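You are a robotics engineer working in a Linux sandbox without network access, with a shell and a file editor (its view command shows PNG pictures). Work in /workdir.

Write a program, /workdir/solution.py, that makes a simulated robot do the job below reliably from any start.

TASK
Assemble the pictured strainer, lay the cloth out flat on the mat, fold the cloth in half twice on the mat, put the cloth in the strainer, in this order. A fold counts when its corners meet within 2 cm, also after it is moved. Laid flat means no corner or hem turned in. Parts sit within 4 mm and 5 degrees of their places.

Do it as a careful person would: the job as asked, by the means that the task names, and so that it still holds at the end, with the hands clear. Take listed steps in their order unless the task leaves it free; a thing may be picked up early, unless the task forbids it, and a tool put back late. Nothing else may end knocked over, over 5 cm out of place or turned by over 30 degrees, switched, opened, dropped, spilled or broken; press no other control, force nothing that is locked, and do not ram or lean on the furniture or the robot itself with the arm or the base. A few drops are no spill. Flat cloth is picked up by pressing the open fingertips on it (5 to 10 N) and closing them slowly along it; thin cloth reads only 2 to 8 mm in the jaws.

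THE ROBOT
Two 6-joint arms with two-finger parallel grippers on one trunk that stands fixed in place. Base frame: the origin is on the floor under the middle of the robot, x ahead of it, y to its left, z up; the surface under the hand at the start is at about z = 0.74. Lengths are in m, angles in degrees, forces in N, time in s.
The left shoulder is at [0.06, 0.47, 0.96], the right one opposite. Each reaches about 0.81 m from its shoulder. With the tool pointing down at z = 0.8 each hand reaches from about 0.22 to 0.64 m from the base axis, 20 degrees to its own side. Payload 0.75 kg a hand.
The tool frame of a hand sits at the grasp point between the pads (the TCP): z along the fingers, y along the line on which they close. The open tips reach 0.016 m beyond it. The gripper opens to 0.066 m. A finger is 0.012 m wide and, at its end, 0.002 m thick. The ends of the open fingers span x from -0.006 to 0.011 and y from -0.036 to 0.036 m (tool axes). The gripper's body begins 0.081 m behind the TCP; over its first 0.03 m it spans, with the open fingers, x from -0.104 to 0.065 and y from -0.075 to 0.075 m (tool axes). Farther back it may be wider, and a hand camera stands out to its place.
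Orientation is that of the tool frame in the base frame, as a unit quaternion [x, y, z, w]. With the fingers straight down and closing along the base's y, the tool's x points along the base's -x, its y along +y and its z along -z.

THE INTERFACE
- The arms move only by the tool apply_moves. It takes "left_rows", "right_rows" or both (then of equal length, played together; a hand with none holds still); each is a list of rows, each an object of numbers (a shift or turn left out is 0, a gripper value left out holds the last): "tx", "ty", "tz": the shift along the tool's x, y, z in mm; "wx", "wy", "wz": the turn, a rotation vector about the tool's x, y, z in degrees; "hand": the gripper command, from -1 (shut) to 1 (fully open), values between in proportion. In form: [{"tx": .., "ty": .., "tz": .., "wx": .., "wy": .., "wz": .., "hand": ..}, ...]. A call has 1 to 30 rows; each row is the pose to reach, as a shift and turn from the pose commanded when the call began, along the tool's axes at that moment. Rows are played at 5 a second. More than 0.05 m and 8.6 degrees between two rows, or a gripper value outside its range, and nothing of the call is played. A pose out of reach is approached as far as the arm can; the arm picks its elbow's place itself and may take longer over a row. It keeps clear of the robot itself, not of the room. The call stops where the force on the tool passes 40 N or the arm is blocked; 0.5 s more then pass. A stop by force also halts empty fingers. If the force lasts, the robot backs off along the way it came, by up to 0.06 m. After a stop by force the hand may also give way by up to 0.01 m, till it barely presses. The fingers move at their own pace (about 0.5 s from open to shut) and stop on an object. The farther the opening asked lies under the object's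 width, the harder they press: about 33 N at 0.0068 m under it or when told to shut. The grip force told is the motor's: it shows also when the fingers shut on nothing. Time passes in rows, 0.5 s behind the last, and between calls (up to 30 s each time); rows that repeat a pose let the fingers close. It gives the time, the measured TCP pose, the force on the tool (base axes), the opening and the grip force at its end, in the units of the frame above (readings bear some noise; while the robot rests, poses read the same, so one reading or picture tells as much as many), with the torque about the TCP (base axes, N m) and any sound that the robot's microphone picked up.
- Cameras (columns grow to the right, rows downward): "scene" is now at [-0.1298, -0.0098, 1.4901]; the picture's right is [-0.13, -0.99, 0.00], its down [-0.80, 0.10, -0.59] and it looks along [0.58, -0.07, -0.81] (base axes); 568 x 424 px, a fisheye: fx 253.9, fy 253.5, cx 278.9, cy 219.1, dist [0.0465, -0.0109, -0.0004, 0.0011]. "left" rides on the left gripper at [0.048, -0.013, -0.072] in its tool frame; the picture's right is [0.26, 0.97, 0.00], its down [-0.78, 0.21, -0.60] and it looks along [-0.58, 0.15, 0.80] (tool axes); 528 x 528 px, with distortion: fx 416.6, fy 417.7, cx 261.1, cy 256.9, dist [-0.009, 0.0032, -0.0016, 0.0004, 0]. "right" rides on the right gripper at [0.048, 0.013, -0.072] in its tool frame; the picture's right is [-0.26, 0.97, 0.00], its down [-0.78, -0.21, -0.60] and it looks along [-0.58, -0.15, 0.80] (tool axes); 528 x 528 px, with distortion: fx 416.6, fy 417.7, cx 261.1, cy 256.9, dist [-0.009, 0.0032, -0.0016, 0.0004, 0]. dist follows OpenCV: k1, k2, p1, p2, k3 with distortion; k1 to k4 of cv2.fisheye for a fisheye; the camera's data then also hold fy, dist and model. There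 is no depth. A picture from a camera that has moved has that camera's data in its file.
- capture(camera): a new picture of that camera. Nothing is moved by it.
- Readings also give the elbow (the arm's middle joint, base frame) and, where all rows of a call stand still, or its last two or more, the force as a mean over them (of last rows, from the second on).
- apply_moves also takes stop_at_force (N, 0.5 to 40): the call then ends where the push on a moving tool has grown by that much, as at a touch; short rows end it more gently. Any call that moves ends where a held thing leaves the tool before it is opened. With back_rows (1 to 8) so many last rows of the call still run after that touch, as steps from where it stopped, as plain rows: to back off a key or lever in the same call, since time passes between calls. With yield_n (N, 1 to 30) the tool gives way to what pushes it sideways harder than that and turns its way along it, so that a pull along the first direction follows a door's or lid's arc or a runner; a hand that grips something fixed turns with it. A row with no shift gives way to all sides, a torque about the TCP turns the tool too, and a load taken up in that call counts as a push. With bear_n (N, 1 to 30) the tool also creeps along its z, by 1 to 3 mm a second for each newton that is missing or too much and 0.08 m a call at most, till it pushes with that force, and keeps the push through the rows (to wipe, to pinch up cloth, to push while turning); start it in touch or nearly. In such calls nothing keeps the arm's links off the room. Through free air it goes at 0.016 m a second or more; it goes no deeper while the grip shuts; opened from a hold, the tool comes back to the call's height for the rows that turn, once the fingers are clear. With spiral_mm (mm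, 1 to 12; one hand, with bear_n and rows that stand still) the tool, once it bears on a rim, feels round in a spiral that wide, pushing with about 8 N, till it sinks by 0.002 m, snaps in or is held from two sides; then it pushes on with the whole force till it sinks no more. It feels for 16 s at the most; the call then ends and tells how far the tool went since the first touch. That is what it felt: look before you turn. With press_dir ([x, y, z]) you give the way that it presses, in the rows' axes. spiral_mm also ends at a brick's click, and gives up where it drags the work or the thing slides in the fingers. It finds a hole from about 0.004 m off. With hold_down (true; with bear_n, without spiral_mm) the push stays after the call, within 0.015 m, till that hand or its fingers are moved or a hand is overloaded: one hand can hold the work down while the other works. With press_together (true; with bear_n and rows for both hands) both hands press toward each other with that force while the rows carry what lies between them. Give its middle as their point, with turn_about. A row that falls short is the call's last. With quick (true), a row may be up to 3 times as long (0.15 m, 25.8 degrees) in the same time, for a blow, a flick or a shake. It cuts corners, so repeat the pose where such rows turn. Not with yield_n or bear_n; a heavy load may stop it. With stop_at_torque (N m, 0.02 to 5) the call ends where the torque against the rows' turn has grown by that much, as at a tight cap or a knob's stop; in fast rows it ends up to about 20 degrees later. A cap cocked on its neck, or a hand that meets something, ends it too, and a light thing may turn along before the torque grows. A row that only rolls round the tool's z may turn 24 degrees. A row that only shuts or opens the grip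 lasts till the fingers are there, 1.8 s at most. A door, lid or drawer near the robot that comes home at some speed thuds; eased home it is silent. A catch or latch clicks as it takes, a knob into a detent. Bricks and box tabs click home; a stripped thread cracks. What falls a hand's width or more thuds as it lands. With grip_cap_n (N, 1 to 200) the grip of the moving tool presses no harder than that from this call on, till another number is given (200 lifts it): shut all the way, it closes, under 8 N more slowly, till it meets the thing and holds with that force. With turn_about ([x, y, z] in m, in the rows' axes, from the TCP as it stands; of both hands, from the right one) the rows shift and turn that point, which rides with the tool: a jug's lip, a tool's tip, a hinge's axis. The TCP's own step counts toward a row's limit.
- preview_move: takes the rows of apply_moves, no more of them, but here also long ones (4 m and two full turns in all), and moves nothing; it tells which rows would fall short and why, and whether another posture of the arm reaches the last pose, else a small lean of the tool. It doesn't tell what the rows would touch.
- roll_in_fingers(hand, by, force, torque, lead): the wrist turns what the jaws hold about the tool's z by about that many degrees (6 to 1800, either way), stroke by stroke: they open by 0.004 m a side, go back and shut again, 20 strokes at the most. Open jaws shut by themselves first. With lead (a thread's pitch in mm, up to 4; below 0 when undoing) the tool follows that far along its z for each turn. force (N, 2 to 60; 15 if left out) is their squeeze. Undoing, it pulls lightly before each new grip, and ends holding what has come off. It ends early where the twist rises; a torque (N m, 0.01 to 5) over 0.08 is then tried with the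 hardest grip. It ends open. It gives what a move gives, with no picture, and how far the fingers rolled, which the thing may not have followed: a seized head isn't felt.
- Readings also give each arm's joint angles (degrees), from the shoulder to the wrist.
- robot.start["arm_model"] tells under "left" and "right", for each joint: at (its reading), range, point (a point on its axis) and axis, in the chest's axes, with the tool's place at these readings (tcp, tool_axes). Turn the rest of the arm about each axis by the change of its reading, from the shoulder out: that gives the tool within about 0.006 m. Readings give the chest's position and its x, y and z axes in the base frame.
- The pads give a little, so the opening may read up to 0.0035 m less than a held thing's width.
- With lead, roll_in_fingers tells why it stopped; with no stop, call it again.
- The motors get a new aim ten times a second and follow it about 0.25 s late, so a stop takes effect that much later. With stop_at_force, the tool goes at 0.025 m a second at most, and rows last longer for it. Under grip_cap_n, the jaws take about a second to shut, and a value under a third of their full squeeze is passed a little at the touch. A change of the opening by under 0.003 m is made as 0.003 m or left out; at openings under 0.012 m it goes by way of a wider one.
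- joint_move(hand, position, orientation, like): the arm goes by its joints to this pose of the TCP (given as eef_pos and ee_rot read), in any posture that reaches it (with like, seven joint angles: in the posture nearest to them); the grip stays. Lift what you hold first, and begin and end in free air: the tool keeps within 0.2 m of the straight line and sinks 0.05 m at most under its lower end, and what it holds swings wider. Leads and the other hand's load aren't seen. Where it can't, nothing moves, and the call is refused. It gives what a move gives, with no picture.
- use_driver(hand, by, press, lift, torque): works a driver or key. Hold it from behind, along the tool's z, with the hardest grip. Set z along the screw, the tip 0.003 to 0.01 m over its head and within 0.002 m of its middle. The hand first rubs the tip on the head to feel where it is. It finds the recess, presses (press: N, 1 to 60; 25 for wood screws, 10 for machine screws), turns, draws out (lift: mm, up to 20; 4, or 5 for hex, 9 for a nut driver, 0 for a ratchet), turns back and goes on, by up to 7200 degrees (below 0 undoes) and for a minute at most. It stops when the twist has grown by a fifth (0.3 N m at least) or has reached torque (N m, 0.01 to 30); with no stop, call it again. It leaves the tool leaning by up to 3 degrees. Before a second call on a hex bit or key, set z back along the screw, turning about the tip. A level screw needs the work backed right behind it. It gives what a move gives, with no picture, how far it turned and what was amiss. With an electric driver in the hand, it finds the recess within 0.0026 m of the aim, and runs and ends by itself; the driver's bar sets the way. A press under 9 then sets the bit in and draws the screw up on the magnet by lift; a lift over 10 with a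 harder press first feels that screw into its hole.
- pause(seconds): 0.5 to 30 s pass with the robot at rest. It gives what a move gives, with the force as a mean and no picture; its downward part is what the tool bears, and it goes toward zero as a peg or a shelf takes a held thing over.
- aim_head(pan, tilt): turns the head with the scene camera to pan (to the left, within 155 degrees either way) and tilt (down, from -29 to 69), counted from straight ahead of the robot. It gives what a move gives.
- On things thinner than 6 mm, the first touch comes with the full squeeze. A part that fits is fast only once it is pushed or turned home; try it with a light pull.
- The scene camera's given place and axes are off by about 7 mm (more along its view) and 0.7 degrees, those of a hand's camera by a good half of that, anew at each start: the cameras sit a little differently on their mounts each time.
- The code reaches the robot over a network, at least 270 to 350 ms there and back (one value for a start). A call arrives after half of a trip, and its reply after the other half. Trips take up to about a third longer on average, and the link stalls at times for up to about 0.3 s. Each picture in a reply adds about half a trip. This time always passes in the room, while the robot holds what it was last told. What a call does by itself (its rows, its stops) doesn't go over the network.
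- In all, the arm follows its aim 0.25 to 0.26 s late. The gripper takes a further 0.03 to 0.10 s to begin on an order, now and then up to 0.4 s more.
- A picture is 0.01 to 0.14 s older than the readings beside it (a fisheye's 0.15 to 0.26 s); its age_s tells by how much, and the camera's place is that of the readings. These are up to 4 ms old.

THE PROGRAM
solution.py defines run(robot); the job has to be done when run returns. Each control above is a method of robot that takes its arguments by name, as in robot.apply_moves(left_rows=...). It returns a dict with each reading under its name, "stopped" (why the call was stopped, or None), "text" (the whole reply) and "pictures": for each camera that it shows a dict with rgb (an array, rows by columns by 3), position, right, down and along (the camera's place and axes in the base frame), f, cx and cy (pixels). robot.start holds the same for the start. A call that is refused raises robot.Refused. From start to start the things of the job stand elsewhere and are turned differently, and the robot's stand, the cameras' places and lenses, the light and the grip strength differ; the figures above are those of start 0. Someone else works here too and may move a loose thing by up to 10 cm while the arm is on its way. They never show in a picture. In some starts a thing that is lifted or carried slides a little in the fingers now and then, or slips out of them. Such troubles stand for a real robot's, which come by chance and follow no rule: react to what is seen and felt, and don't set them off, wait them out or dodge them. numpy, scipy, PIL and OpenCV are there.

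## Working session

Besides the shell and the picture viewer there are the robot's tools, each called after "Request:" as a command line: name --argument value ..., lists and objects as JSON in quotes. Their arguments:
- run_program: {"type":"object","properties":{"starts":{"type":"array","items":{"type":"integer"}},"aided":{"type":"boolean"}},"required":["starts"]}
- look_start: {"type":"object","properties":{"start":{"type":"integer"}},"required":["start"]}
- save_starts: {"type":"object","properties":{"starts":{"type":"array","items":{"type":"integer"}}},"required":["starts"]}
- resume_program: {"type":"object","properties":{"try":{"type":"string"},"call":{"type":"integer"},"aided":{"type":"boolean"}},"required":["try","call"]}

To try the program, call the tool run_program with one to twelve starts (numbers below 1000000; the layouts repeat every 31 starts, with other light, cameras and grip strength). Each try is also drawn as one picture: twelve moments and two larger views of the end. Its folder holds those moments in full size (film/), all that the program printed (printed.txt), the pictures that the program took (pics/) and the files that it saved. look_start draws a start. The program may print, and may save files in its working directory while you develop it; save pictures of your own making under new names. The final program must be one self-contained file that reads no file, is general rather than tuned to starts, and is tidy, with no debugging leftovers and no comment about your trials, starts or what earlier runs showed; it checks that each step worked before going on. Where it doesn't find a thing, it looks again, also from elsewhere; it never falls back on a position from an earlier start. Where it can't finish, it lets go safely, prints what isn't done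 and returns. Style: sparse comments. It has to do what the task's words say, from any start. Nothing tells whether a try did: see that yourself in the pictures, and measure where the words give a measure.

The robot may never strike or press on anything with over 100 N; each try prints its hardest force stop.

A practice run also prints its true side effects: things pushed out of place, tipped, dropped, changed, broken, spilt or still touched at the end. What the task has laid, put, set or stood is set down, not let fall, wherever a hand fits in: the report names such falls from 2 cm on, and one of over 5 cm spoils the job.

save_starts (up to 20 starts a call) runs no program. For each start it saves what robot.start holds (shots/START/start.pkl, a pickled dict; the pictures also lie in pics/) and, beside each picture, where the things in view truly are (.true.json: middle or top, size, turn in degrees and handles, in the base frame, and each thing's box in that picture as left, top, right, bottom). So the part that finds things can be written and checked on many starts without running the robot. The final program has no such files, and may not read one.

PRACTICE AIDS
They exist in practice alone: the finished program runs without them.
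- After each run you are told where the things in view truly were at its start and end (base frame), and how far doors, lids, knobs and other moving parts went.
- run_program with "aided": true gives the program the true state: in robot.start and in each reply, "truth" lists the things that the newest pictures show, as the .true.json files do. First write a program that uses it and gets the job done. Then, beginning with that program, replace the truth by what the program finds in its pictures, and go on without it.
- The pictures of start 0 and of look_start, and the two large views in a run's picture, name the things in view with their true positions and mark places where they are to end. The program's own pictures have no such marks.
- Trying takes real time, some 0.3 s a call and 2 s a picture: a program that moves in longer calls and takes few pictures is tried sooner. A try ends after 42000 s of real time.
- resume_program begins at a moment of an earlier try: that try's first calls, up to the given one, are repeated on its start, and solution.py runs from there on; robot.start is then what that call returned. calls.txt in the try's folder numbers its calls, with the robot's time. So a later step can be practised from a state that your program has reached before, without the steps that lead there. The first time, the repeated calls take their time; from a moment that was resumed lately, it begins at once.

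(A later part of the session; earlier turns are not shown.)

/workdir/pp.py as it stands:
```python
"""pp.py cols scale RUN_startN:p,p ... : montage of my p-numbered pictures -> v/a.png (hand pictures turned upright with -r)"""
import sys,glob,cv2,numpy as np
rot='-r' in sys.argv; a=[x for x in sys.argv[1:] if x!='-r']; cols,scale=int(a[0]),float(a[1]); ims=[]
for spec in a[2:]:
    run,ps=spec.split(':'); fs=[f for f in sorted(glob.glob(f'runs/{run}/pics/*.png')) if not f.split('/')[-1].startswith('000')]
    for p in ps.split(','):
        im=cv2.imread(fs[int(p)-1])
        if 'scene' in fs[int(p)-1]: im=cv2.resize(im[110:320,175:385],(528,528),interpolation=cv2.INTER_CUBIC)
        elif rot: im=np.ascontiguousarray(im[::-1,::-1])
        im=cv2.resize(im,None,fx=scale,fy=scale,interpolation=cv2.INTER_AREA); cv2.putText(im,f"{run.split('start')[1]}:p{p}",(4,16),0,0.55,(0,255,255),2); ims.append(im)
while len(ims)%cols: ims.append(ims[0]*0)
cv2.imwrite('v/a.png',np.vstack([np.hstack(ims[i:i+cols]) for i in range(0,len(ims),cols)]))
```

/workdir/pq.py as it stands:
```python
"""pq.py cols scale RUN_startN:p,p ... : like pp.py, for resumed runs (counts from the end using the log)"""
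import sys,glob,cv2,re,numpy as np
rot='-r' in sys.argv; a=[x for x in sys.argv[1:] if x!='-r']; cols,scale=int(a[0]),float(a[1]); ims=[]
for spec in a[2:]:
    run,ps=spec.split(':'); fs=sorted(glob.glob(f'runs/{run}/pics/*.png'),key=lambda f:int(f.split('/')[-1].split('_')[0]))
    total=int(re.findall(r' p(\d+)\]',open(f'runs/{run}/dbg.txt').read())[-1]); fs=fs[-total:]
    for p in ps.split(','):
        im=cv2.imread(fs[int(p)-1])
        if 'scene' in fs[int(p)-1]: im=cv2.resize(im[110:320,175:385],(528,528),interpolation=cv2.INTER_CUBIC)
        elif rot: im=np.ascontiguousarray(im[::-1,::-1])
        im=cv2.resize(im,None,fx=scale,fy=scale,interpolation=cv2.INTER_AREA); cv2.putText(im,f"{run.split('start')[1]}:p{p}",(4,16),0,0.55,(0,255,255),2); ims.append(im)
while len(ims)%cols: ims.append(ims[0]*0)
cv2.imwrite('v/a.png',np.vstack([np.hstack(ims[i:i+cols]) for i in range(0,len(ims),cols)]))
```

```bash
cd /workdir && cat src/75_spread.py; grep -n -A14 "FLAT" runs/072_start228/dbg.txt | cut -c1-210 | head -16
```

```text
# ---------------------------------------------------------------- laying the cloth flat

AWAY = toward(0)
# Where the fingertips meet, along the hem and inward from a corner, and their opening.
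HEM_GRIPS = [(0.014, 0.011, 0.032), (0.014, 0.016, 0.04)]
ONE_LAYER = 0.0033


def corner_pinch(corner, along, grip, straight=False):
    """A pinch across that hem of the corner which runs most nearly along the given way; also the hem's direction."""
    inset, depth, opening = grip
    side = np.sign(np.cross(along, corner.inward)[2]) or 1
    hem = along if straight else spin(-45 * side) @ corner.inward
    inward = spin(90 * side) @ hem
    return Pinch(corner.place + hem * inset + inward * depth, heading(inward), opening, slack=45, creep=0.006), hem


def tip_pinch(corner, top_layer):
    """A pinch across the corner's tip; a narrow one takes only the top layer."""
    depth, opening = (0.02, 0.026) if top_layer else (0.015, 0.042)
    return Pinch(corner.place + corner.inward * depth, heading(corner.inward) + 90, opening, slack=45)


def second_pinches(sight, held, doubled):
    """Costs and pinches on a corner next to the held one or, unless the cloth lies doubled, on a hem by the farthest."""
    farthest = norm(sight.outline - held).max()
    for corner in sight.corners:
        distance = norm(corner.place - held)
        if doubled:
            if 0.17 < distance < 0.29:
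                yield corner.doubt, tip_pinch(corner, True)
        elif distance > max(farthest - 0.015, SIDE):
            for hem in sight.legs(corner):
                length = min(norm(hem - corner.place), 0.11)
                spot = corner.place + unit(hem - corner.place) * max(length - 0.02, 0.02)
                inward = sight.inward(spot, 0.015)
                yield (corner.doubt + abs(corner.angle - 90) / 30 + 3 - 30 * length,
                       Pinch(spot + inward * 0.011, heading(inward), 0.032, slack=30, creep=0.006))
        elif distance > 0.19:
            yield 2 * corner.doubt - 1, corner_pinch(corner, unit(held - corner.place), HEM_GRIPS[0])[0]


def is_square(sight, area, side, stray, blunt=1):
    """Whether the footprint is a square of at least that area and side, from whose sides and corners the outline strays no farther."""
    if sight.area < area:
        return False
    _, sides, strays = sight.rectangle()
    dbg('square?', sight.area, np.round(sides * 1000), strays, [round(sight.gap(p) * 1000) for p in sight.quad()])  # DBG
    return sides.min() > side and strays < stray and max(map(sight.gap, sight.quad())) < blunt


class Spreading(Handling):
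    def __init__(self, rig, mat, sieve):
        super().__init__(rig, mat, sieve)
        # The flat cloth's place: on the mat, and as far as it allows in both arms' reach.
        self.place = self.middle + [-0.012, np.clip(-0.4 * self.middle[1], -0.02, 0.01), 0]
        self.aloft = at([0.45, self.place[1] + 0.015], 1.01)
        # Pinched corners stay curled up. Once the cloth has been turned over, the near ones curl down, as the folds need them.
        self.turnings = 0

    def over_edge(self, end, length, low):
        """A landing that draws the hanging cloth up over the table's near edge, which unrolls its hem."""
        marks = (0.02, length + 0.04), (-0.08, length + 0.025), (-0.08, low), (0.01, low)
        return [at([self.middle[0] - MAT_HALF + x, end[1]], TABLE + z) for x, z in marks] + [end]

    def lay(self, routes, way, style, keep=()):
        """Follow the routes, which go that way and down to the mat, and let go there."""
        if not self.carry(routes, step=0.018, lean=np.cross(-way, UP) * style.lean):
            return False
        self.release(style, way, keep)
        return True

    def line(self, middle, width):
        return {arm: middle + [0, arm.side * width / 2, 0] for arm in self.rig.arms}

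    def through(self, points):
        return self.carry({arm: [p] for arm, p in points.items()})

    def stretch(self, width):
        """Part the hands over the mat till the cloth just holds them back; returns how far apart they are then, or None if it is lost."""
        rig, lags = self.rig, []
        for wanted in np.arange(min(width, 0.39) - 0.012, 0.4, 0.012):
            if not self.through(self.line(self.aloft, wanted)):
                return None
            width = tips(rig.left.tool())[1] - tips(rig.right.tool())[1]
            lags.append(wanted - width)
            if len(lags) > 2 and lags[-1] > min(np.min(lags[1:]), 0.003) + 0.0045:
                break
        dbg('stretched', width, dbg_widths(self)); dbg_cloth('taut', self)  # DBG
        return width - 0.002

    def laying_path(self, width, gathered):
        length = min(SIDE - gathered, SIDE ** 2 / (width + 0.025))
        end = self.place + [length - SIDE / 2, max(0, self.middle[1] - 0.145 + width / 2 - self.place[1]), 0.008]
        return self.over_edge(end, length, length - 0.035)

    def lay_out(self, width, gathered, style, keep=()):
        """Lay the cloth that hangs between the hands down."""
        if width is None:
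            return False
        first, *path = [self.line(p, width) for p in self.laying_path(width, gathered)]
        if not self.through(first):
            return False
        self.rig.rest(0.8)
        dbg_cloth('curtain', self); dbg(dbg_widths(self))  # DBG
        return self.lay({arm: [points[arm] for points in path] for arm in self.rig.arms}, AWAY, style, keep)

    # ------------------------------------------------------------ from a heap

    def take_corner(self, corners, top_layer):
        """Pinch the first corner in reach, with the left hand if it gets there. Returns the arm that holds it."""
        for arm, corner in itertools.product(self.rig.arms, corners):
            pinches = {arm: tip_pinch(corner, top_layer)}
            cost, poses = self.choose(pinches)
            if cost < 8:
                dbg('CORNER', arm.name, corner.place, corner.doubt, 'off', dbg_off(self, corner.place), cost, top_layer)  # DBG
                return arm if self.pinch(pinches, poses, tries=2, most=ONE_LAYER if top_layer else FULL_OPEN) else None
        raise Failed('no corner of the cloth is in reach')

    def hang(self, arm, point, roll):
        """Lift the held cloth clear of the table and bring it to point, with the wrist at that angle."""
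        T = arm.tool(arm.goal)
        here, inward = tips(T), unit(at(point - tips(T), 0))
        swing = arm.bearing(point) + roll - arm.bearing(here) - wrap(heading(-upright(T)[1][:, 0]) - arm.bearing(here))
        self.rig.park(self.rig.other(arm))
        route = [here + inward * 0.03 + UP * 0.11, at(here + inward * 0.11, 1.09), point]
        return self.carry({arm: route}, {arm: np.array([0, 0.6, 1]) * swing})

    def trail(self):
        """The left hand hangs the cloth over the mat and draws it down along it. Returns the sight of it."""
        rig, start = self.rig, np.array([0.42, min(self.middle[1], -0.01), 1.13])
        if self.hang(rig.left, start, -30):
            rig.rest(1)
            if self.carry({rig.left: [start + [0, 0.02, -0.04], at(start + [0, 0.36, 0], MAT_TOP + 0.02)]}, step=0.02):
                return self.look(start + [-0.02, 0.1, 0], 0.17)

    def take_second(self, sight, doubled):
        """The right hand pinches the likeliest of the second pinches that it reaches."""
        rig = self.rig
        dbg_cloth('kite', self); dbg('area', sight.area)  # DBG
        for cost, pinch in sorted(second_pinches(sight, self.held_at()[rig.left], doubled), key=lambda option: option[0]):
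            dbg('tip', cost, pinch.spot[:2], 'off', dbg_off(self, pinch.spot), norm(pinch.spot - self.held_at()[rig.left]))  # DBG
            poses = self.choose({rig.right: pinch})[1]
            if poses:
                return self.pinch({rig.right: pinch}, poses, tries=2 + doubled, most=ONE_LAYER if doubled else FULL_OPEN)
        return False

    def take_up(self):
        """Lift the cloth with both hands and stretch it in front of the robot; returns how far apart they are, or None."""
        points = self.held_at()
        apart = points[self.rig.left] - points[self.rig.right]
        width = min(norm(apart) - 0.01, 0.39)
        routes = {arm: [points[arm] + UP * 0.05, p] for arm, p in self.line(self.aloft, width - 0.012).items()}
        return self.stretch(width) if self.carry(routes, dict.fromkeys(routes, [0, wrap(90 - heading(apart))])) else None

    def open_out(self, corners, top_layer):
        """Hang the cloth from a corner, take it with the other hand as well, and lay it out.

        While it comes down doubled, the left hand holds on and the right one changes to a corner next to the held one.
        """
        rig, arm = self.rig, self.take_corner(corners, top_layer)
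        if arm is rig.right:
            return (self.hang(arm, np.array([0.36, self.middle[1] - 0.06, 1.1]), 0)
                    and self.carry({arm: [at([0.34, 0.13], MAT_TOP + 0.02)]}, step=0.02))
        sight = arm and self.trail()
        for doubled in (False, True, True):
            if not (sight and sight.found and self.take_second(sight, doubled) and self.lay_out(self.take_up(), 0.02, LOW, [rig.left])):
                return False
            sight = self.look(self.place - AWAY * 0.02, 0.17)
            if sight.area > 0.7:
                break
        self.release(LOW)
        return True

    # ------------------------------------------------------------ by two corners

    def pair_job(self, sight, a, b, grip):
        """The cost of lifting the cloth by the corners a (left hand) and b and laying it on the mat, and a function that does so."""
        rig, along, straight = self.rig, unit(b.place - a.place), sight.off_hem(a, b) < 0.04
        (left, left_hem), (right, right_hem) = corner_pinch(a, along, grip, straight), corner_pinch(b, -along, grip, straight)
        pinches, middle, apart = {rig.left: left, rig.right: right}, (left.spot + right.spot) / 2, left.spot - right.spot
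        swing, gathered = wrap(90 - heading(apart)), grip[1] + grip[2] / 2
        width = np.clip(norm(b.place - a.place), 0.262, 0.272) - 2 * grip[0] + 0.003
        inward = unit(sight.points.mean(0) - middle)
        near = (spin(swing) @ inward)[0] > 0
        path = self.laying_path(width, gathered)
        lifts = [middle + inward * 0.01 + UP * 0.04, at(middle + inward * 0.04, 0.87), at(middle * 0.6 + path[0] * 0.4, 0.96),
                 at(middle * 0.3 + path[0] * 0.7, 1.02)]
        shares = np.array([0, 0, 0.5] + [1] * (len(path) + 1))
        slack = max(min(norm(apart), width) - 0.017, 0.15)
        widths = [norm(apart) - 0.004] + [slack] * 3 + [width] * len(path)
        routes = {arm: [p + spin(swing * s) @ unit(apart) * arm.side * w / 2 for p, s, w in zip(lifts + path, shares, widths)] for arm in rig.arms}
        turns = {arm: (swing + wrap(heading(-apart) - heading(hem))) * shares for arm, hem in zip(rig.arms, (left_hem, -right_hem))}
        cost, poses = self.choose(pinches, routes, turns)

        def job():
            self.turnings = self.turnings + 1 if near and sight.area > 0.6 else 0
            return (self.pinch(pinches, poses) and self.carry(part(routes, 0, 1)) and self.carry(part(routes, 1, 4), part(turns, 1, 4))
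                    and self.lay_out(width if straight else self.stretch(slack + 0.01), gathered, PLAIN if near else LOW))

        dbg('hem', cost, [dbg_off(self, c.place) for c in (a, b)], [dbg_ids(self, c.place)[0] for c in (a, b)], straight, 'near' if near else 'far')  # DBG
        return cost + abs(swing) / 60 + 3 * (not near), job

    def lay_by_corners(self, sight, pairs, grip):
        best = np.inf, None
        for doubt, a, b in pairs:
            for left, right in ((a, b), (b, a)):
                if doubt + 1 < best[0] and left.place[1] > right.place[1] - 0.08:
                    cost, job = self.pair_job(sight, left, right, grip)
                    best = min(best, (doubt + cost / 3, job), key=lambda option: option[0])
        if best[1] is None:
            raise Failed('no two corners of the cloth are in reach')
        return best[1]()

    # ------------------------------------------------------------ truing

    def square_up(self, sight, diagonal):
        """Press the corners of a diagonal down, and stretch it if it is the shorter one."""
        quad = sight.quad()
        lengths = norm(quad[:2] - quad[2:])
        near, far, beside = sight.rectangle()[0][diagonal], quad[diagonal + 2], quad[1 - diagonal]
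        short = (lengths[1 - diagonal] - lengths[diagonal]) / 2
        pull, outward = short + 0.007 if short > 0.003 else 0, unit(near - far)
        dbg('diagonal', diagonal, short, pull)  # DBG
        hem = beside + unit(far - beside) * min(norm(far - beside) - 0.004, SIDE) + unit(quad[3 - diagonal] - far) * 0.011
        pulling = Pinch(near + outward * (pull - 0.016), heading(outward), 0, pull, slack=90, press=4)
        holding = Pinch(hem, heading(unit(far - beside) - outward), 0, slack=90, press=5)
        puller, holder = self.rig.arms[::1 - 2 * diagonal]
        with contextlib.suppress(Failed):
            return self.smooth({puller: pulling, holder: holding}, 0.005)
        self.smooth_singly(holding, 0.005)
        return self.smooth({puller: pulling, holder: holding._replace(spot=hem - unit(far - beside) * 0.03)}, 0.005)

    def draw_on_mat(self, sight):
        """Draw the flat cloth to its place by the two corners that lead."""
        quad = sight.quad()
        middle = quad.mean(0)
        leading = sorted(sorted(quad, key=lambda p: (middle - p) @ (self.place - middle))[:2], key=lambda p: -p[1])
        spots = {arm: p + unit(middle - p) * 0.05 for arm, p in zip(self.rig.arms, leading)}
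        swing = -wrap(heading(quad[3] + quad[2] - quad[1] - quad[0]), 90)
        return self.draw(spots, np.linspace(middle, self.place, 4), np.linspace(0, swing, 4))

    def on_mat(self, sight):
        dbg('on mat', square_distance(self.mat, sight.quad()).max() - MAT_HALF)  # DBG
        return square_distance(self.mat, sight.quad()).max() < MAT_HALF + 0.006

    def true_up(self, sight):
        """Bring a cloth that lies nearly flat onto the mat, press its corners down and make it square. Returns the new sight."""
        pressed = False
        for _ in range(5):
            quad = sight.quad()
            lengths = norm(quad[:2] - quad[2:])
            if not self.on_mat(sight) and self.attempt(self.draw_on_mat, sight):
                pass
            elif pressed and np.ptp(lengths) < 0.006:
                break
            else:
                for diagonal in np.argsort(-lengths)[int(pressed):]:
                    self.attempt(self.square_up, sight, diagonal)
                pressed = True
            sight = self.find(sight.middle)
            dbg_cloth('SQUARED', self)  # DBG
            if not is_square(sight, 0.97, 0.245, 0.022):
                break
        return sight

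    def spread(self, sight, loose=None):
        """Lay the cloth flat on the mat, and return the sight of it. A folded cloth is first taken by the corner nearest to loose."""
        pair_tries = fruitless = truings = 0
        self.turnings = 0
        for rounds in range(24):
            dbg_cloth('STATE', self); dbg('area', sight.area)  # DBG
            if (self.turnings or rounds > 15) and is_square(sight, 0.99, 0.25, 0.019):
                sight, ease, truings = self.true_up(sight), min(truings, 3) / 3, truings + 1
                if is_square(sight, 1.02 - 0.025 * ease, 0.262 - 0.006 * ease, 0.012 + 0.002 * ease, 0.0075 + 0.002 * ease) and self.on_mat(sight):
                    return sight
            pairs = [pair for pair in sight.pairs() if pair[0] < (9 if sight.area > 0.7 else 7)][:3]
            if loose is None and pairs and sight.area > 0.33 and abs(sight.middle[1]) < 0.25 and pair_tries < np.interp(sight.area, [0.69, 0.7, 0.95, 1], [2, 8, 8, 16]):
                done = self.attempt(self.lay_by_corners, sight, pairs, HEM_GRIPS[pair_tries // 2 % 2])
                pair_tries += 1 if done else 2
            else:
                skip = fruitless % max(1, min(3, len(sight.corners)))
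                corners = sight.corners[skip:] + sight.corners[:skip] if loose is None else sorted(sight.corners, key=lambda c: norm(c.place - loose))[:1]
                done = self.attempt(self.open_out, corners, loose is not None)
                pair_tries, fruitless, loose, self.turnings = 0, fruitless + 1, None, 0
            sight = self.find(self.place if done else sight.middle)
            fruitless *= sight.area < 0.62
        raise Failed('the cloth could not be laid flat')
171:[369 674s p80] FLAT open 1.0 top 0.751 [[299, 127, 1], [574, 115, 1], [572, -157, 2], [297, -149, 1]] sides [275 272 275 276]
172-[369 674s p80] STEP find_strainer
173-[371 678s p81] sieve 0.87195975 0.7206 [ 0.3954 -0.2717  0.791 ] 0.1613 [{'name': 'strainer', 'centre': [0.397, -0.274, 0.809], 'size': [0.216, 0.216, 0.036], 'yaw': -90.0, 'tilt': 0, 'foot_top_z': [0.791, 
174-[371 678s p81] strainer [-0.4  0.8  0.   0.   0.  -0. ]
175-[371 678s p81] DONE run True [65.9, 65.9]
176-[371 678s p81] STEP fold_once
177-[371 678s p81] marked open 1.0 top 0.751 [[299, 127, 1], [574, 115, 1], [572, -157, 2], [297, -149, 1]] sides [275 272 275 276]
178-[376 691s p81] pressed [('left', array([-0.4, -1. ,  1.7,  0. , -0.4, -0.2]), [-1.5, 0.9, 13.7], array([-0., -1.,  0.]), 0), ('right', array([-0.4, -0.7,  0.5,  0. , -0. ,  0.1]), [-0.9, -1.2, 9.3], array([
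179-[377 695s p81] pinched [('left', 0.0022, array([-1.8, -1.3,  2. ])), ('right', 0.0022, array([-1.9, -1.6,  0.7]))] [40, 40]
180-[380 701s p81] Z lifted held [1, -8, -1] free [3, -5, 0] h-f [1, 274, -2] h [232, 117] z [36, 36, 34, 35] most 280 [2.2, 2.2]
181-[383 710s p81] DONE run True [15.8, 15.5]
182-[387 715s p83] Z seen held [0, -7, 3] free [2, -4, 5] h-f [-3, 273, 1] h [198, 121] z [1, 6, 6, 3] most 279 [65.5, 65.9]
183-[387 715s p83] folded? 1 0.5299 [272. 131. 287. 141.] 0.0053
184-[387 715s p83] strip errors [30.3 80.9  0. ] 71.9524
185-[387 715s p83] STEP turn_strip
--
```

```bash
cd /workdir && grep -n -A60 "FLAT" runs/072_start228/dbg.txt | grep -v "drawn\|Z D" | cut -c1-190 | sed -n 16,28p; echo; grep -E "STEP|STATE|area" runs/072_start228/dbg.txt | awk -F'[][ s]+' '$3>750' | cut -c1-150 | head -50; python3 pq.py 4 0.7 072_start228:79,80,82,83,84,85
```

```text
186-[387 715s p83] turn strip [30.3 80.9  0. ] 71.9524
187-[387 715s p83] draw [[28, 19, 11, 3, 0, 0, 0], [0, 0, 0, 7, 16, 24, 32]]
204-[401 747s p83] DONE run True [0.0, 0.0]
205-[405 752s p85] Z seen held [7, -2, 2] free [4, 1, 5] h-f [-261, 82, 1] h [59, 169] z [1, 6, 6, 4] most 278 [65.5, 65.9]
206-[405 752s p85] folded? 1 0.5108 [137. 280. 122. 280.] 0.0093
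207-[405 752s p85] AGAIN 0
208-[405 752s p85] STATE open 0.51 top 0.756 [[330, 170, 4], [337, 168, 6], [596, 87, 6], [592, 86, 1]] sides [  8 271   6 275]
209-[405 752s p85] area 0.5108
210-[405 752s p85] STEP open_out
211-[405 752s p85] CORNER left [0.5998 0.1399 0.745 ] 0.8965 off 3 1.6934 True
212-[411 767s p85] pressed [('left', array([ 1. , -0.3,  3.9, -0.9, -0. ,  0.1]), [2.0, -1.3, 9.9], array([-0.8, -0.4, -0.4]), 24)]
213-[412 769s p85] pinched [('left', 0.0018, array([-0.3, -0.6,  4.2]))] [26]
214-[417 787s p86] kite open 0.41 top 0.77 [[382, -3, 1], [476, 131, 4], [432, 283, 20], [378, 90, 17]] sides [164 159 200  94]

[405 752s p85] STATE open 0.51 top 0.756 [[330, 170, 4], [337, 168, 6], [596, 87, 6], [592, 86, 1]] sides [  8 271   6 275]
[405 752s p85] area 0.5108
[405 752s p85] STEP open_out
[417 787s p86] area 0.433
[437 828s p87] area 0.5945
[458 870s p88] area 0.4799
[484 925s p91] STATE open 0.59 top 0.779 [[289, -94, 1], [404, -3, 12], [525, 100, 4], [536, -134, 29]] sides [147 160 236 252]
[484 925s p91] area 0.6344
[484 925s p91] STEP lay_by_corners
[505 981s p93] STATE open 0.94 top 0.76 [[558, 116, 15], [321, 58, 15], [348, -194, 2], [611, -140, 9]] sides [244 254 269 261]
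[505 981s p93] area 1.0187
[505 981s p93] STEP draw_on_mat
[526 1014s p97] STEP square_up
[538 1039s p97] STEP square_up
[553 1066s p99] STEP lay_by_corners
[576 1142s p103] STATE open 0.98 top 0.759 [[299, 124, 1], [572, 117, 1], [573, -148, 14], [302, -149, 1]] sides [273 265 271 273]
[576 1142s p103] area 1.0633
[576 1142s p103] STEP square_up
[588 1168s p103] STEP square_up
[605 1199s p107] STEP find_strainer
[607 1203s p108] STEP fold_once
[623 1239s p110] STEP turn_strip
[642 1278s p112] STEP fold_again
[683 1350s p118] STEP pat
[694 1376s p118] STEP pat
[706 1399s p120] STEP find_strainer
[708 1404s p121] STEP slide
[725 1435s p123] STEP lift_into_sieve
[762 1513s p126] STEP pat
```

View /workdir/v/a.png

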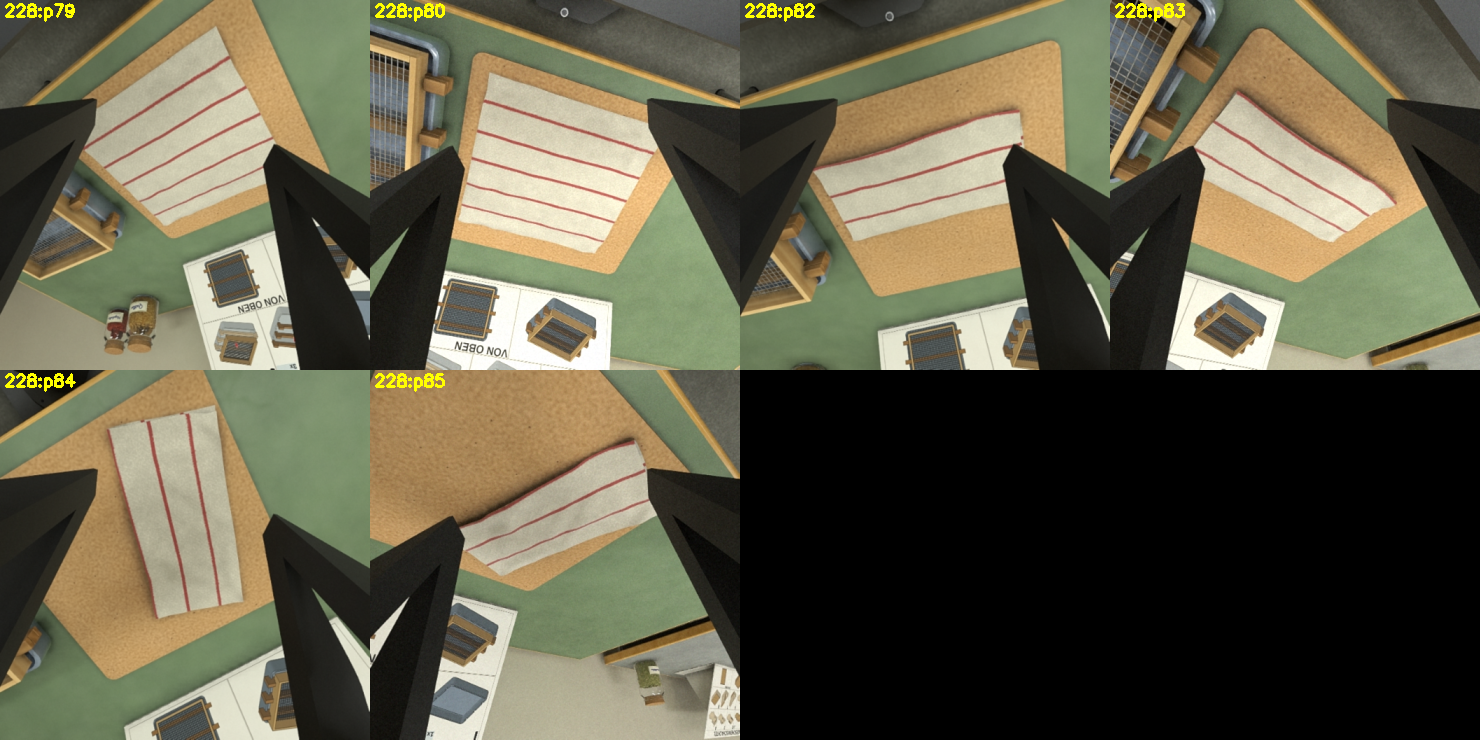

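```bash
cd /workdir && cat src/60_cloth_vision.py; grep -n -A22 "def vantage" src/20_arm.py; grep -n -A10 "def viewpoint" src/20_arm.py
```

```text
# ---------------------------------------------------------------- seeing the cloth

SIDE = 0.27
TABLE_EDGE = 0.236
STRIPE = 0.035
Corner = collections.namedtuple('Corner', 'place inward angle doubt index')


def stripes(view):
    return ramp(view.red, 0.2, 0.5) * ramp(view.blue, -0.36, -0.26) * ~view.dark


def paleness(view):
    glare = ramp(blur(np.float32(view.raw[..., 0]), 1), 238, 248)
    return ramp(view.blue, -0.34, -0.25) * np.maximum(ramp(view.red, -0.07, -0.01) * ramp(view.blue, 0.03, -0.02), glare) * ~view.dark


def linen(view):
    """How much each pixel looks like the cloth. Paper is told from it by being a little bluer."""
    pale = paleness(view)
    plain = (pale > 0.9) & (view.red < 0.1)
    striped = plain & (blur(stripes(view), 3) > 0.02)
    if striped.sum() < 30:
        return pale
    bluer = view.blue - np.median(view.blue[striped]) - 0.03 * ramp(np.float32(view.raw[..., 1]), 232, 250)
    paper = plain & (blur((bluer - 0.036) * plain, 2.5) > 0)
    paper = cv2.morphologyEx(np.uint8(paper), cv2.MORPH_OPEN, disc(2))
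    count, labels, stats, _ = cv2.connectedComponentsWithStats(paper)
    sheets = np.isin(labels, np.flatnonzero(stats[:, cv2.CC_STAT_AREA] > 500)) & (paper > 0)
    return pale * (1 - cv2.dilate(np.uint8(sheets), disc(3)))


def bright(view):
    """Which pixels are about as bright as the cloth: that tells it from the grey floor and the sieve's mesh."""
    light, near = view.light + view.red, blur(stripes(view) * linen(view), 3) > 0.1
    return light > np.percentile(light[near], 60) - 0.5 if near.any() else ~view.dark


def cloth_places(view):
    """Where the scene camera shows bright, faintly striped patches on the table, the likeliest first."""
    plan = Plan([0.51, 0, TABLE + 0.015], 0.28, 0.67, 0.003)
    pale, red, light, seen = plan.map(view, linen(view), view.red, view.light)
    patch = cv2.morphologyEx(np.uint8((pale > 0.5) & (light > np.median(light[seen]) + 0.1)), cv2.MORPH_OPEN, disc(3))
    count, labels, _, middles = cv2.connectedComponentsWithStats(patch)
    lines = ramp(red - cv2.morphologyEx(red, cv2.MORPH_OPEN, disc(3)), 0.03, 0.1) * cv2.erode(patch, disc(2))
    weights = np.bincount(labels.ravel(), lines.ravel(), count)
    return [plan.place(middles[i, ::-1]) for i in np.argsort(-weights)[:2] if weights[i] > 3]


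def line_through(points):
    """A point on the line that fits the points, and its direction."""
    line = cv2.fitLine(np.float32(points[:, :2] * 1000), cv2.DIST_HUBER, 2, 0.01, 0.001).ravel().astype(float)
    return at(line[2:] / 1000, points[0, 2]), at(line[:2], 0)


def crossing(a, b):
    return a[0] + a[1] * np.linalg.lstsq(np.c_[a[1], -b[1]], b[0] - a[0], rcond=None)[0][0]


class Sight:
    """The cloth's footprint as the views show it."""

    def __init__(self, views, centre, mat, half=0.3, step=0.001):
        self.views = views  # DBG
        for view in views:
            hands = cv2.morphologyEx(np.uint8(view.dark), cv2.MORPH_OPEN, disc(6))
            view.hidden = view.hidden | (cv2.dilate(hands, disc(8)) > 0)
        self.plan = plan = Plan(centre + UP * 0.001, half, half, step)
        in_sieve = centre[2] > MAT_TOP + 0.01
        on_table = (plan.points[..., 0] > TABLE_EDGE + 0.008) & ~in_sieve
        likeness = np.where(in_sieve | (square_distance(mat, plan.points) < MAT_HALF - 0.003), hull(plan, views, paleness), hull(plan, views, linen))
        likeness = likeness * np.maximum(hull(plan, views, bright), on_table)
        mask = cv2.morphologyEx(np.uint8(blur(likeness, 1) > 0.5), cv2.MORPH_OPEN, disc((0.004 if in_sieve else 0.002) / step))
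        mask = cv2.morphologyEx(mask, cv2.MORPH_CLOSE, disc(0.003 / step))
        self.maps = [plan.map(view, stripes(view), view.light) for view in views]
        self.red, seen = np.max([(red * seen, seen) for red, _, seen in self.maps], 0)
        count, labels = cv2.connectedComponents(mask)
        weights = np.bincount(labels.ravel(), self.red.ravel() * mask.ravel(), count)
        mask = np.uint8((labels == np.argmax(weights)) & (mask > 0))
        contours = cv2.findContours(mask, cv2.RETR_EXTERNAL, cv2.CHAIN_APPROX_NONE)[0]
        self.mask = cv2.drawContours(mask, contours, -1, 1, -1) > 0
        self.outline = plan.place(contours[0][:, 0, ::-1]) if contours else np.zeros((0, 3))
        self.points = plan.points[self.mask]
        self.area = self.mask.sum() * (step / SIDE) ** 2
        self.found = self.area > 0.06 and weights.max() * step ** 2 > 5e-5
        self.middle = (self.points.min(0) + self.points.max(0)) / 2 if self.found else centre
        self.seen = cv2.erode(np.uint8(seen), disc(3), borderValue=0)
        self.seen_by_all = cv2.erode(np.uint8(np.min([seen for _, _, seen in self.maps] or [seen], 0)), disc(3))
        self.whole = self.found and plan.read(self.seen, self.outline).mean() > 0.995
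        dbg_sight(self)  # DBG

    def inward(self, p, radius=0.03):
        near = self.points[norm(self.points[:, :2] - p[:2]) < radius]
        return unit(at(near.mean(0) - p, 0))

    def gap(self, p):
        return norm(self.outline[:, :2] - p[:2]).min()

    def walk(self, start, steps):
        return self.outline[(start + np.asarray(steps)) % len(self.outline)]

    def shading(self, p):
        """How unevenly the cloth round p is lit: little where it lies flat."""
        near = (norm(self.plan.points[..., :2] - p[:2]) < 0.022) & (cv2.erode(np.uint8(self.mask), disc(1)) > 0)
        samples = [light[near & seen & (red < 0.05)] for red, light, seen in self.maps]
        return np.mean([sample.std() for sample in samples if len(sample) > 40] or [0.1])

    def unlike_corner(self, place, inward):
        """How poorly the stripes near place match those of the cloth's corners, which have one beside either hem."""
        along = np.arange(0.006, 0.034, 0.002)[:, None]
        misfits = []
        for u, v in itertools.permutations([spin(45) @ inward, spin(-45) @ inward]):
            stripe = max(self.plan.read(self.red, place + u * along + v * (gap + slope * (along - 0.006))).mean()
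                         - abs(gap - STRIPE) / 0.04 - 0.7 * abs(slope)
                         for gap in STRIPE + np.linspace(-0.01, 0.01, 11) for slope in np.linspace(-0.3, 0.3, 7))
            margin = self.plan.read(self.red, place + u * along + v * np.arange(0.003, 0.022, 0.002)[:, None, None]).mean()
            misfits.append(1.8 * (1 - max(stripe, 0)) + 15 * min(margin, 0.1))
        return min(misfits)

    def corners(self):
        """The convex corners of the outline, those most like a corner of flat cloth first."""
        out, reach = self.outline, 22
        back, ahead = unit(np.roll(out, reach, 0) - out), unit(np.roll(out, -reach, 0) - out)
        sharpness = np.where(self.plan.read(self.mask, out + unit(back + ahead) * 0.006) > 0.5, (back * ahead).sum(1), -1)
        found = []
        for i in np.flatnonzero((sharpness >= maximum_filter1d(sharpness, 2 * reach, mode='wrap')) & (sharpness > -0.7)):
            legs = [self.walk(i, way * np.arange(6, 34)) for way in (1, -1)]
            lines = [line_through(leg) for leg in legs]
            ways = [way * np.sign(way @ (leg[-1] - leg[0])) for (_, way), leg in zip(lines, legs)]
            angle, place = np.degrees(np.arccos(np.clip(ways[0] @ ways[1], -1, 1))), crossing(*lines)
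            blunt, inward = min(self.gap(place), 0.015), unit(ways[0] + ways[1])
            place = place if blunt < 0.005 else out[i]
            doubt = (max(angle - 90, 0) / 29 + blunt / 0.03 + min(self.shading(out[i]), 0.1) / 0.042 + self.unlike_corner(place, inward)
                     + 3 * (self.plan.read(self.seen, place[None])[0] < 0.5))
            found.append(Corner(place, inward, angle, doubt, i))
        return sorted(found, key=lambda corner: corner.doubt)

    def legs(self, corner):
        """The points up to which the outline runs straight from the corner, both ways."""
        for way in (1, -1):
            walk = self.walk(corner.index, way * np.arange(130))
            bows = [np.abs(np.cross(walk[:n] - corner.place, unit(walk[n] - corner.place))[:, 2]).max() for n in range(20, 130)]
            yield walk[19 + np.argmax(np.r_[bows, 1] > 0.005)]

    def off_hem(self, a, b):
        """How far the outline between two corners is from being a straight edge as long as the cloth's side."""
        count = wrap(b.index - a.index, len(self.outline))
        edge = self.walk(a.index, np.arange(abs(count) + 1, dtype=int) * int(np.sign(count)))
        bow = np.abs(np.cross(edge - a.place, unit(b.place - a.place))[:, 2]).max()
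        return abs(norm(b.place - a.place) - SIDE) + bow

    def pairs(self):
        """Pairs of corners that may be neighbouring corners of the cloth, with their doubts, the likeliest first."""
        found = [(a.doubt + b.doubt + min(self.off_hem(a, b) / 0.02, 2), a, b) for a, b in itertools.combinations(self.corners, 2)
                 if 0.14 < norm(a.place - b.place) < SIDE + 0.025]
        return sorted(found, key=lambda pair: pair[0])

    def fitted(self, box):
        """The crossings of four straight lines along the outline, near the sides of the box."""
        for band in (0.03, 0.012, 0.008):
            lines = []
            for a, b in zip(box, np.roll(box, -1, 0)):
                along, across = ((self.outline - a) @ np.c_[unit(b - a), np.cross(unit(b - a), UP)]).T
                near = self.outline[(np.abs(across) < band) & (np.abs(along - norm(b - a) / 2) < 0.42 * norm(b - a))]
                lines.append(line_through(np.r_[near, [a, b]]))
            box = np.array([crossing(lines[i - 1], lines[i]) for i in range(4)])
        return box

    def quad(self):
        """The corners of the four-sided figure that fits the outline: near left, near right, far right and far left."""
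        box = self.fitted(np.array([at(p, self.plan.z) for p in cv2.boxPoints(cv2.minAreaRect(np.float32(self.outline[:, :2])))]))
        slant = wrap(heading(box[0] + box[1] - box[2] - box[3]) + 12, 90) - 12
        return np.array(sorted(box, key=lambda p: (heading(p - box.mean(0)) - slant - 90) % 360))

    def rectangle(self, trust=1.0):
        """The quad's corners as the outline has them, its sides, and how far the outline strays from it (times trust where a view is blocked)."""
        quad = self.quad()
        ends = list(zip(quad, np.roll(quad, -1, 0)))
        marks = np.concatenate([np.linspace(a, b, 60) for a, b in ends])
        distances = norm(marks[:, None, :2] - self.outline[None, :, :2])
        weights = np.maximum(self.plan.read(self.seen_by_all, np.r_[self.outline, marks]), trust)
        stray = (np.r_[distances.min(0), distances.min(1)] * weights).max()
        places = [corner.place for corner in self.corners]
        corners = np.array([min(places + [p], key=lambda q: norm(q - p) or 0.012) for p in quad])
        return corners, np.array([norm(b - a) for a, b in ends]), stray
201:    def vantage(self, arm, target, yaw, lean, distance, pixel_row):
202-        """The reachable pose nearest to the wanted one from which the hand camera sees the target, or None."""
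203-        for extra in (0, 4, 8, 12, 16, 20, 24, 28, 32, 36, 40, 45, 50, -8, -16, -24):
204-            R = arm.leaned_out(tool_down(yaw, lean), target, extra)
205-            T = arm.viewpoint(target, R, distance + 0.002 * max(extra, 0), pixel_row)
206-            if T[2, 3] > SAFE_HEIGHT and arm.reach(T, margin=4) is not None and self.way({arm: T}):
207-                return T
208-
209-    def look_at(self, arm, target, yaw, lean, distance, pixel_row=-0.1):
210-        """A list with the picture from that vantage, if there is one."""
211-        T = self.vantage(arm, target, yaw, lean, distance, pixel_row)
212-        if T is None:
213-            return []
214-        self.go({arm: T})
215-        return [self.look(arm)]
216-
217-    def rest(self, seconds):
218-        self.take(self.robot.pause(seconds=seconds))
219-
220-    def sync(self, arm, q):
221-        """Go to q by a joint move, after which the commanded pose is known."""
222-        arm.way, arm.bias = np.sign(q - arm.q), np.zeros(6)
223-        aim = arm.command(q, np.zeros(3))
147:    def viewpoint(self, target, R, distance, pixel_row=-0.2):
148-        """The tool pose from which the hand camera sees the target, a little off the fingers' side of the picture."""
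149-        ray = R @ self.mount[:3, :3] @ unit([0, pixel_row, 1])
150-        return pose(target - ray * distance - R @ self.mount[:3, 3], R)
151-
152-
153-class Rig:
154-    """The robot: both arms, in true poses, and the cameras."""
155-
156-    def __init__(self, robot):
157-        self.robot = robot
```

```bash
cd /workdir && grep -n "SAFE_HEIGHT =" src/*.py; cat an94.py an95.py | head -70; cat dd.sh; grep -h "folded? 1" runs/06[0-9]_*/dbg.txt runs/07*/dbg.txt | sed 's/.*\[\([0-9. ]*\)\].*/\1/' | python3 -c "
import sys,numpy as np
a=np.sort([[float(x) for x in l.split()] for l in sys.stdin]);print(len(a));print(np.sort(a[:,0])[:15],np.sort(a[:,1])[-15:]);print(np.sort(a[:,2])[:15],np.sort(a[:,3])[-15:])"
```

```text
src/20_arm.py:13:SAFE_HEIGHT = 0.87
import sv,sys,re,glob,cv2,numpy as np,pickle,os
m=sv.m; m.dbg=lambda *a:None; m.dbg_sight=lambda s:None
out=pickle.load(open('set/close.pkl','rb')) if os.path.exists('set/close.pkl') else {}
for run in sys.argv[1:]:
  for d in sorted(glob.glob(f'runs/{run}*' if 'start' in run else f'runs/{run}_start*')):
    L=open(d+'/dbg.txt').read().split('\n'); E=[l for l in L if '] in sieve' in l]
    if not E or not os.path.exists(d+'/log.pkl'): continue
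    mat,get,S=sv.load(d[5:])
    for e in E:
        p=int(re.search(r' p(\d+)\]',e)[1]); s=[s for s in S if s[0]<=p][-1]
        if p==s[0] or s[3] is None: continue
        q=m.Sight([get(j) for j in s[1]],s[2],mat).quad()
        vs=[get(j) for j in range(s[0]+1,p+1)]
        out[d[5:].replace('_start',':')+f':{p}']=([dict(raw=v.raw,T=v.T,f=v.f,c=v.c,dist=v.dist,hidden=v.hidden,fisheye=False,bal=v.rgb.sum((0,1))/v.raw.sum((0,1))) for v in vs],q,np.array(s[3]))
pickle.dump(out,open('set/close.pkl','wb')); print(len(out))
import sv,sys,cv2,numpy as np,pickle,itertools
m=sv.m; globals().update({k:v for k,v in vars(m).items() if not k.startswith('__')})
exec(open('exp/spread_fn.py').read()) if len(sys.argv)<2 else None
ims=[]
for name,(vs,q,c) in pickle.load(open('set/close.pkl','rb')).items():
    v=View.__new__(View); v.__dict__.update(vs[0]); v.develop(vs[0]['bal'])
    KEEP={}; m.KEEP=KEEP
    est=corner_spread(v,q); most=norm(c[:,None]-c[None]).max(); flat=norm(c[:,None,:2]-c[None,:,:2]).max()
    im=None
    if KEEP:
        g=KEEP['light']; g=np.uint8(np.clip((g-np.median(g[KEEP['cloth']>0]))*600+150,0,255)); im=cv2.cvtColor(g,cv2.COLOR_GRAY2BGR); im[KEEP['plain']==0,1]//=2
        im=cv2.resize(im,None,fx=2,fy=2)
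        for p in KEEP['marks']: cv2.circle(im,tuple((np.array(p[::-1])*2).astype(int).tolist()),4,(0,255,0),-1)
        for p in KEEP['cell'](v.land(v.own_rays(v.project(c)),KEEP['z'])): cv2.circle(im,tuple((p[::-1]*2).astype(int).tolist()),2,(255,0,0),-1)
        cv2.putText(im,f'{name} {flat*1000:.0f} e{est*1000:.0f}',(4,18),0,0.6,(0,255,255),2)
    ims.append((most,name,flat,est,im,KEEP.get('info')))
ims.sort(key=lambda a:a[0])
for a in ims: print('%-12s true %2.0f flat %2.0f est %2.0f'%(a[1],a[0]*1000,a[2]*1000,a[3]*1000),a[5] or '')
if ims[0][4] is not None:
    ims=[a[4] for a in ims]; cols=5
    while len(ims)%cols: ims.append(ims[0]*0)
    cv2.imwrite('v/a.png',np.vstack([np.hstack(ims[i:i+cols]) for i in range(0,len(ims),cols)]))
python3 build.py src/90_main.py && (timeout 570 python3 dry8.py -0.05 0 "$@" > /tmp/d1.txt 2>&1 & DBGLOG=/tmp/dbg2.txt timeout 570 python3 dry8.py 0.05 0.1 "$@" > /tmp/d2.txt 2>&1; wait; cat /tmp/d1.txt /tmp/d2.txt | cut -c1-170)
187
[103. 122. 122. 122. 126. 126. 127. 128. 128. 129. 129. 129. 129. 129.
 130.] [142. 142. 142. 142. 142. 142. 143. 143. 143. 143. 144. 144. 145. 146.
 152.]
[138. 138. 138. 138. 139. 139. 139. 139. 140. 140. 140. 140. 140. 140.
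 140.] [287. 287. 287. 288. 288. 288. 288. 289. 290. 290. 291. 291. 293. 295.
 299.]
```

```bash
cd /workdir && python3 build.py src/90_main.py && python3 an94.py 072 && python3 an95.py x 2>&1 | tail -30; cat dry8.py
```

```text
27
072:225:113  true  6 flat  3 est  5 
065:218:87   true  6 flat  4 est  7 
072:227:92   true  8 flat  6 est  9 
069:199:86   true  8 flat  7 est  8 
070:201:80   true  9 flat  7 est 11 
070:220:80   true  9 flat  7 est  9 
069:197:83   true 10 flat  9 est 11 
072:224:105  true 11 flat  7 est 12 
072:226:137  true 14 flat 12 est 10 
065:188:83   true 14 flat 13 est 11 
072:232:114  true 15 flat 11 est  8 
069:193:81   true 15 flat 13 est 16 
062:161:101  true 15 flat 15 est 17 
065:190:104  true 16 flat 15 est 15 
062:170:118  true 16 flat 12 est 18 
070:223:95   true 16 flat  9 est 12 
072:229:93   true 17 flat 17 est 17 
070:222:101  true 17 flat 13 est 19 
065:191:87   true 19 flat 16 est 12 
062:162:132  true 22 flat 21 est  7 
070:221:92   true 23 flat 22 est 20 
072:228:129  true 23 flat 21 est 20 
062:168:128  true 25 flat 25 est 22 
062:167:86   true 28 flat 28 est  9 
072:230:127  true 30 flat 29 est  8 
065:169:105  true 34 flat 32 est 29 
070:219:105  true 45 flat 45 est 42 
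from dry3 import *
import os
mys=[float(a) for a in sys.argv[1:] if a[-1].isdigit() and a[0] in '-0'] or (-0.05,0,0.05,0.1); names=[a for a in sys.argv[1:] if a[0].isalpha()]
m.edge_offset=lambda v,p,w,l:float(os.environ.get('HEM' if l<.01 else 'AIM',0))
for my in mys:
    w=setup(my); p=w.place; nxt=[None]; m.Sight=lambda *a,**k:nxt[0]
    def corner(k):
        def f():
            way=np.array([0,1.,0]); sd=np.cross(m.UP,way); tip=np.array([0.42,min(my,-.01)+k,0])
            kite=made([q[:2] for q in(tip,tip+(way+sd)*.08,tip+way*.3,tip+(way-sd)*.08)])
            tri=made([(p[0]+.05,p[1]+.17),(p[0]-.15,p[1]+0.0),(p[0]+.05,p[1]-.17)]); flat=made(rect(p,.135,.135,2)); seq=iter([kite,kite,tri,flat,flat])
            m.Sight=lambda *a,**k:next(seq)
            w.look(np.array([0.6,my+0.33,0.74])); return w.open_out(made([(0.68,my+0.38),(0.58,my+0.39),(0.55,my+0.3),(0.57,my+0.25),(0.6,my+0.23),(0.66,my+0.27)]).corners,False)
        return f
    def hem(poly,k=0):
        s=made(poly); w.look(s.middle); return w.lay_by_corners(s,[q for q in s.pairs() if not k or (q[1].place+q[2].place)[0]*k>2*k*s.middle[0]+.1][:3],m.HEM_GRIPS[0])
    def sq(k):
        def f():
            q=np.array(rect(p,.135,.135,2)); q[2:,1]+=0.02*(1-2*k); w.look(p); return w.square_up(made(q),k)
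        return f
    strip=p-m.AWAY*.03
    s0=made(rect(strip,.069,.137,1)); shift,swing=w.strip_errors(s0.quad()); c=strip+shift
    H=w.strip_heading
    s1=lambda d=(0,0,0),a=0:made(rect(c+d,.137,.069,H+a))
    pk=lambda c,a:made(rect(c,.069,.069,a)); c2=c+m.toward(H)*.06+m.toward(H+90)*.006; c3=w.packet_place
    def st(d,a):
        w.look(c3,.12); s=pk(c3+d,a); return w.lift_into_sieve(s,.003)
    def two(d=(0,0,0),a=0,least=.002):
        w.look(c,.17); after=s1(np.array(d)+m.toward(H+90)*(.03-d[1]+.002*a)*.5,a-(.03-d[1]+.002*a)*260); m.Sight=lambda *a,**k:after; return w.fold_again(s1(d,a),least)
    steps=dict(corner=corner(0),tri=lambda:hem([(0.30,my+0.2),(0.30,my-0.12),(0.385,my-0.173),(0.53,my+0.057)]),far=lambda:hem(rect(p,.135,.135),1),near=lambda:hem(rect(p,.135,.135),-1),
        sq0=sq(0),sq1=sq(1),
        **{f'onmat_{i}':(lambda d=d:(w.look(p),w.draw_on_mat(made(rect(p+d,.136,.136,4))))[1]) for i,d in enumerate([(-.04,0,0),(0,.04,0),(0,-.04,0),(.04,0,0)])},
        one=lambda:(w.look(p),w.fold_once(made(rect(p,.136,.136,2)),strip))[1],
        turn=lambda:(w.look(strip,.17),w.turn_strip(s0))[1],
        turn_2=lambda:(w.look(strip,.17),w.turn_strip(made(rect(strip+[.012,.01,0],.069,.137,-4))))[1],
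        turn_3=lambda:(w.look(strip,.17),w.turn_strip(made(rect(strip-[.012,.01,0],.069,.137,5))))[1],
        turn_b=lambda:(w.look(c,.17),w.turn_strip(s1((.012,0,0),6)))[1],
        two=two,
        two_l=lambda:two((.01,.016,0),4.5),two_r=lambda:two((-.01,-.016,0),-4.5),two_f=lambda:two((.015,-.005,0),-4.5),two_n=lambda:two((-.015,0.005,0),4.5),
        two_back=lambda:two(least=.004),
        pat=lambda:(w.look(c2,.12),w.pat(pk(c2,H-8),2) and w.pat(pk(c2,H-8),3))[1],
        pat_t=lambda:(w.look(w.sieve[:3,3],.12),w.pat(pk(w.sieve[:3,3]-.015,5),1))[1],
        pat_v=lambda:all([w.rig.look_at(w.rig.right,w.sieve[:3,3]+[-.055,-.055,.016],y,0,.16,-.2) for y in (15,70)]),
        slide=lambda:(w.look(c2,.12),w.slide(c2,c3-c2,100-H))[1],slide_b=lambda:(w.look(c3,.12),w.slide(c3+[0,.03,0],np.array([0,-.03,0]),8))[1],
        stow=lambda:st([0,0,0],0),stow_l=lambda:st([0,.012,0],7),stow_r=lambda:st([0,-.012,0],-7),stow_f=lambda:st([.012,0,0],7),stow_n=lambda:st([-.012,0,0],-7),
        **{f'outof_{i}':(lambda d=d:(w.look(w.sieve[:3,3],.12),w.open_out(sorted(pk(w.sieve[:3,3]+d,-5).corners,key=lambda c:c.place[0]+c.place[1]),True))[1]) for i,d in enumerate([(0,0,0),(-.012,0,0),(-.02,-.015,0)])},
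        look=lambda:w.look(w.sieve[:3,3],.12) and True)
    for name,f in steps.items():
        if names and name not in names and name.split('_')[0] not in names: continue
        m.Sight=lambda *a,**k:None; TAUT[0]=0.33; rows[0]=0; worst.clear(); t=time.time(); m.dbg('=====',my,name)
        try: r=f()
        except m.Failed as e: r='FAILED '+str(e); m.dbg(traceback.format_exc()); w.rig.holding=[]
        if w.rig.holding: w.put_down()
        print(my,name,r if isinstance(r,(bool,str)) else '-','rows',rows[0],'cpu %.1f'%(time.time()-t),{k:round(float(v),3) for k,v in worst.items()},flush=True)
```

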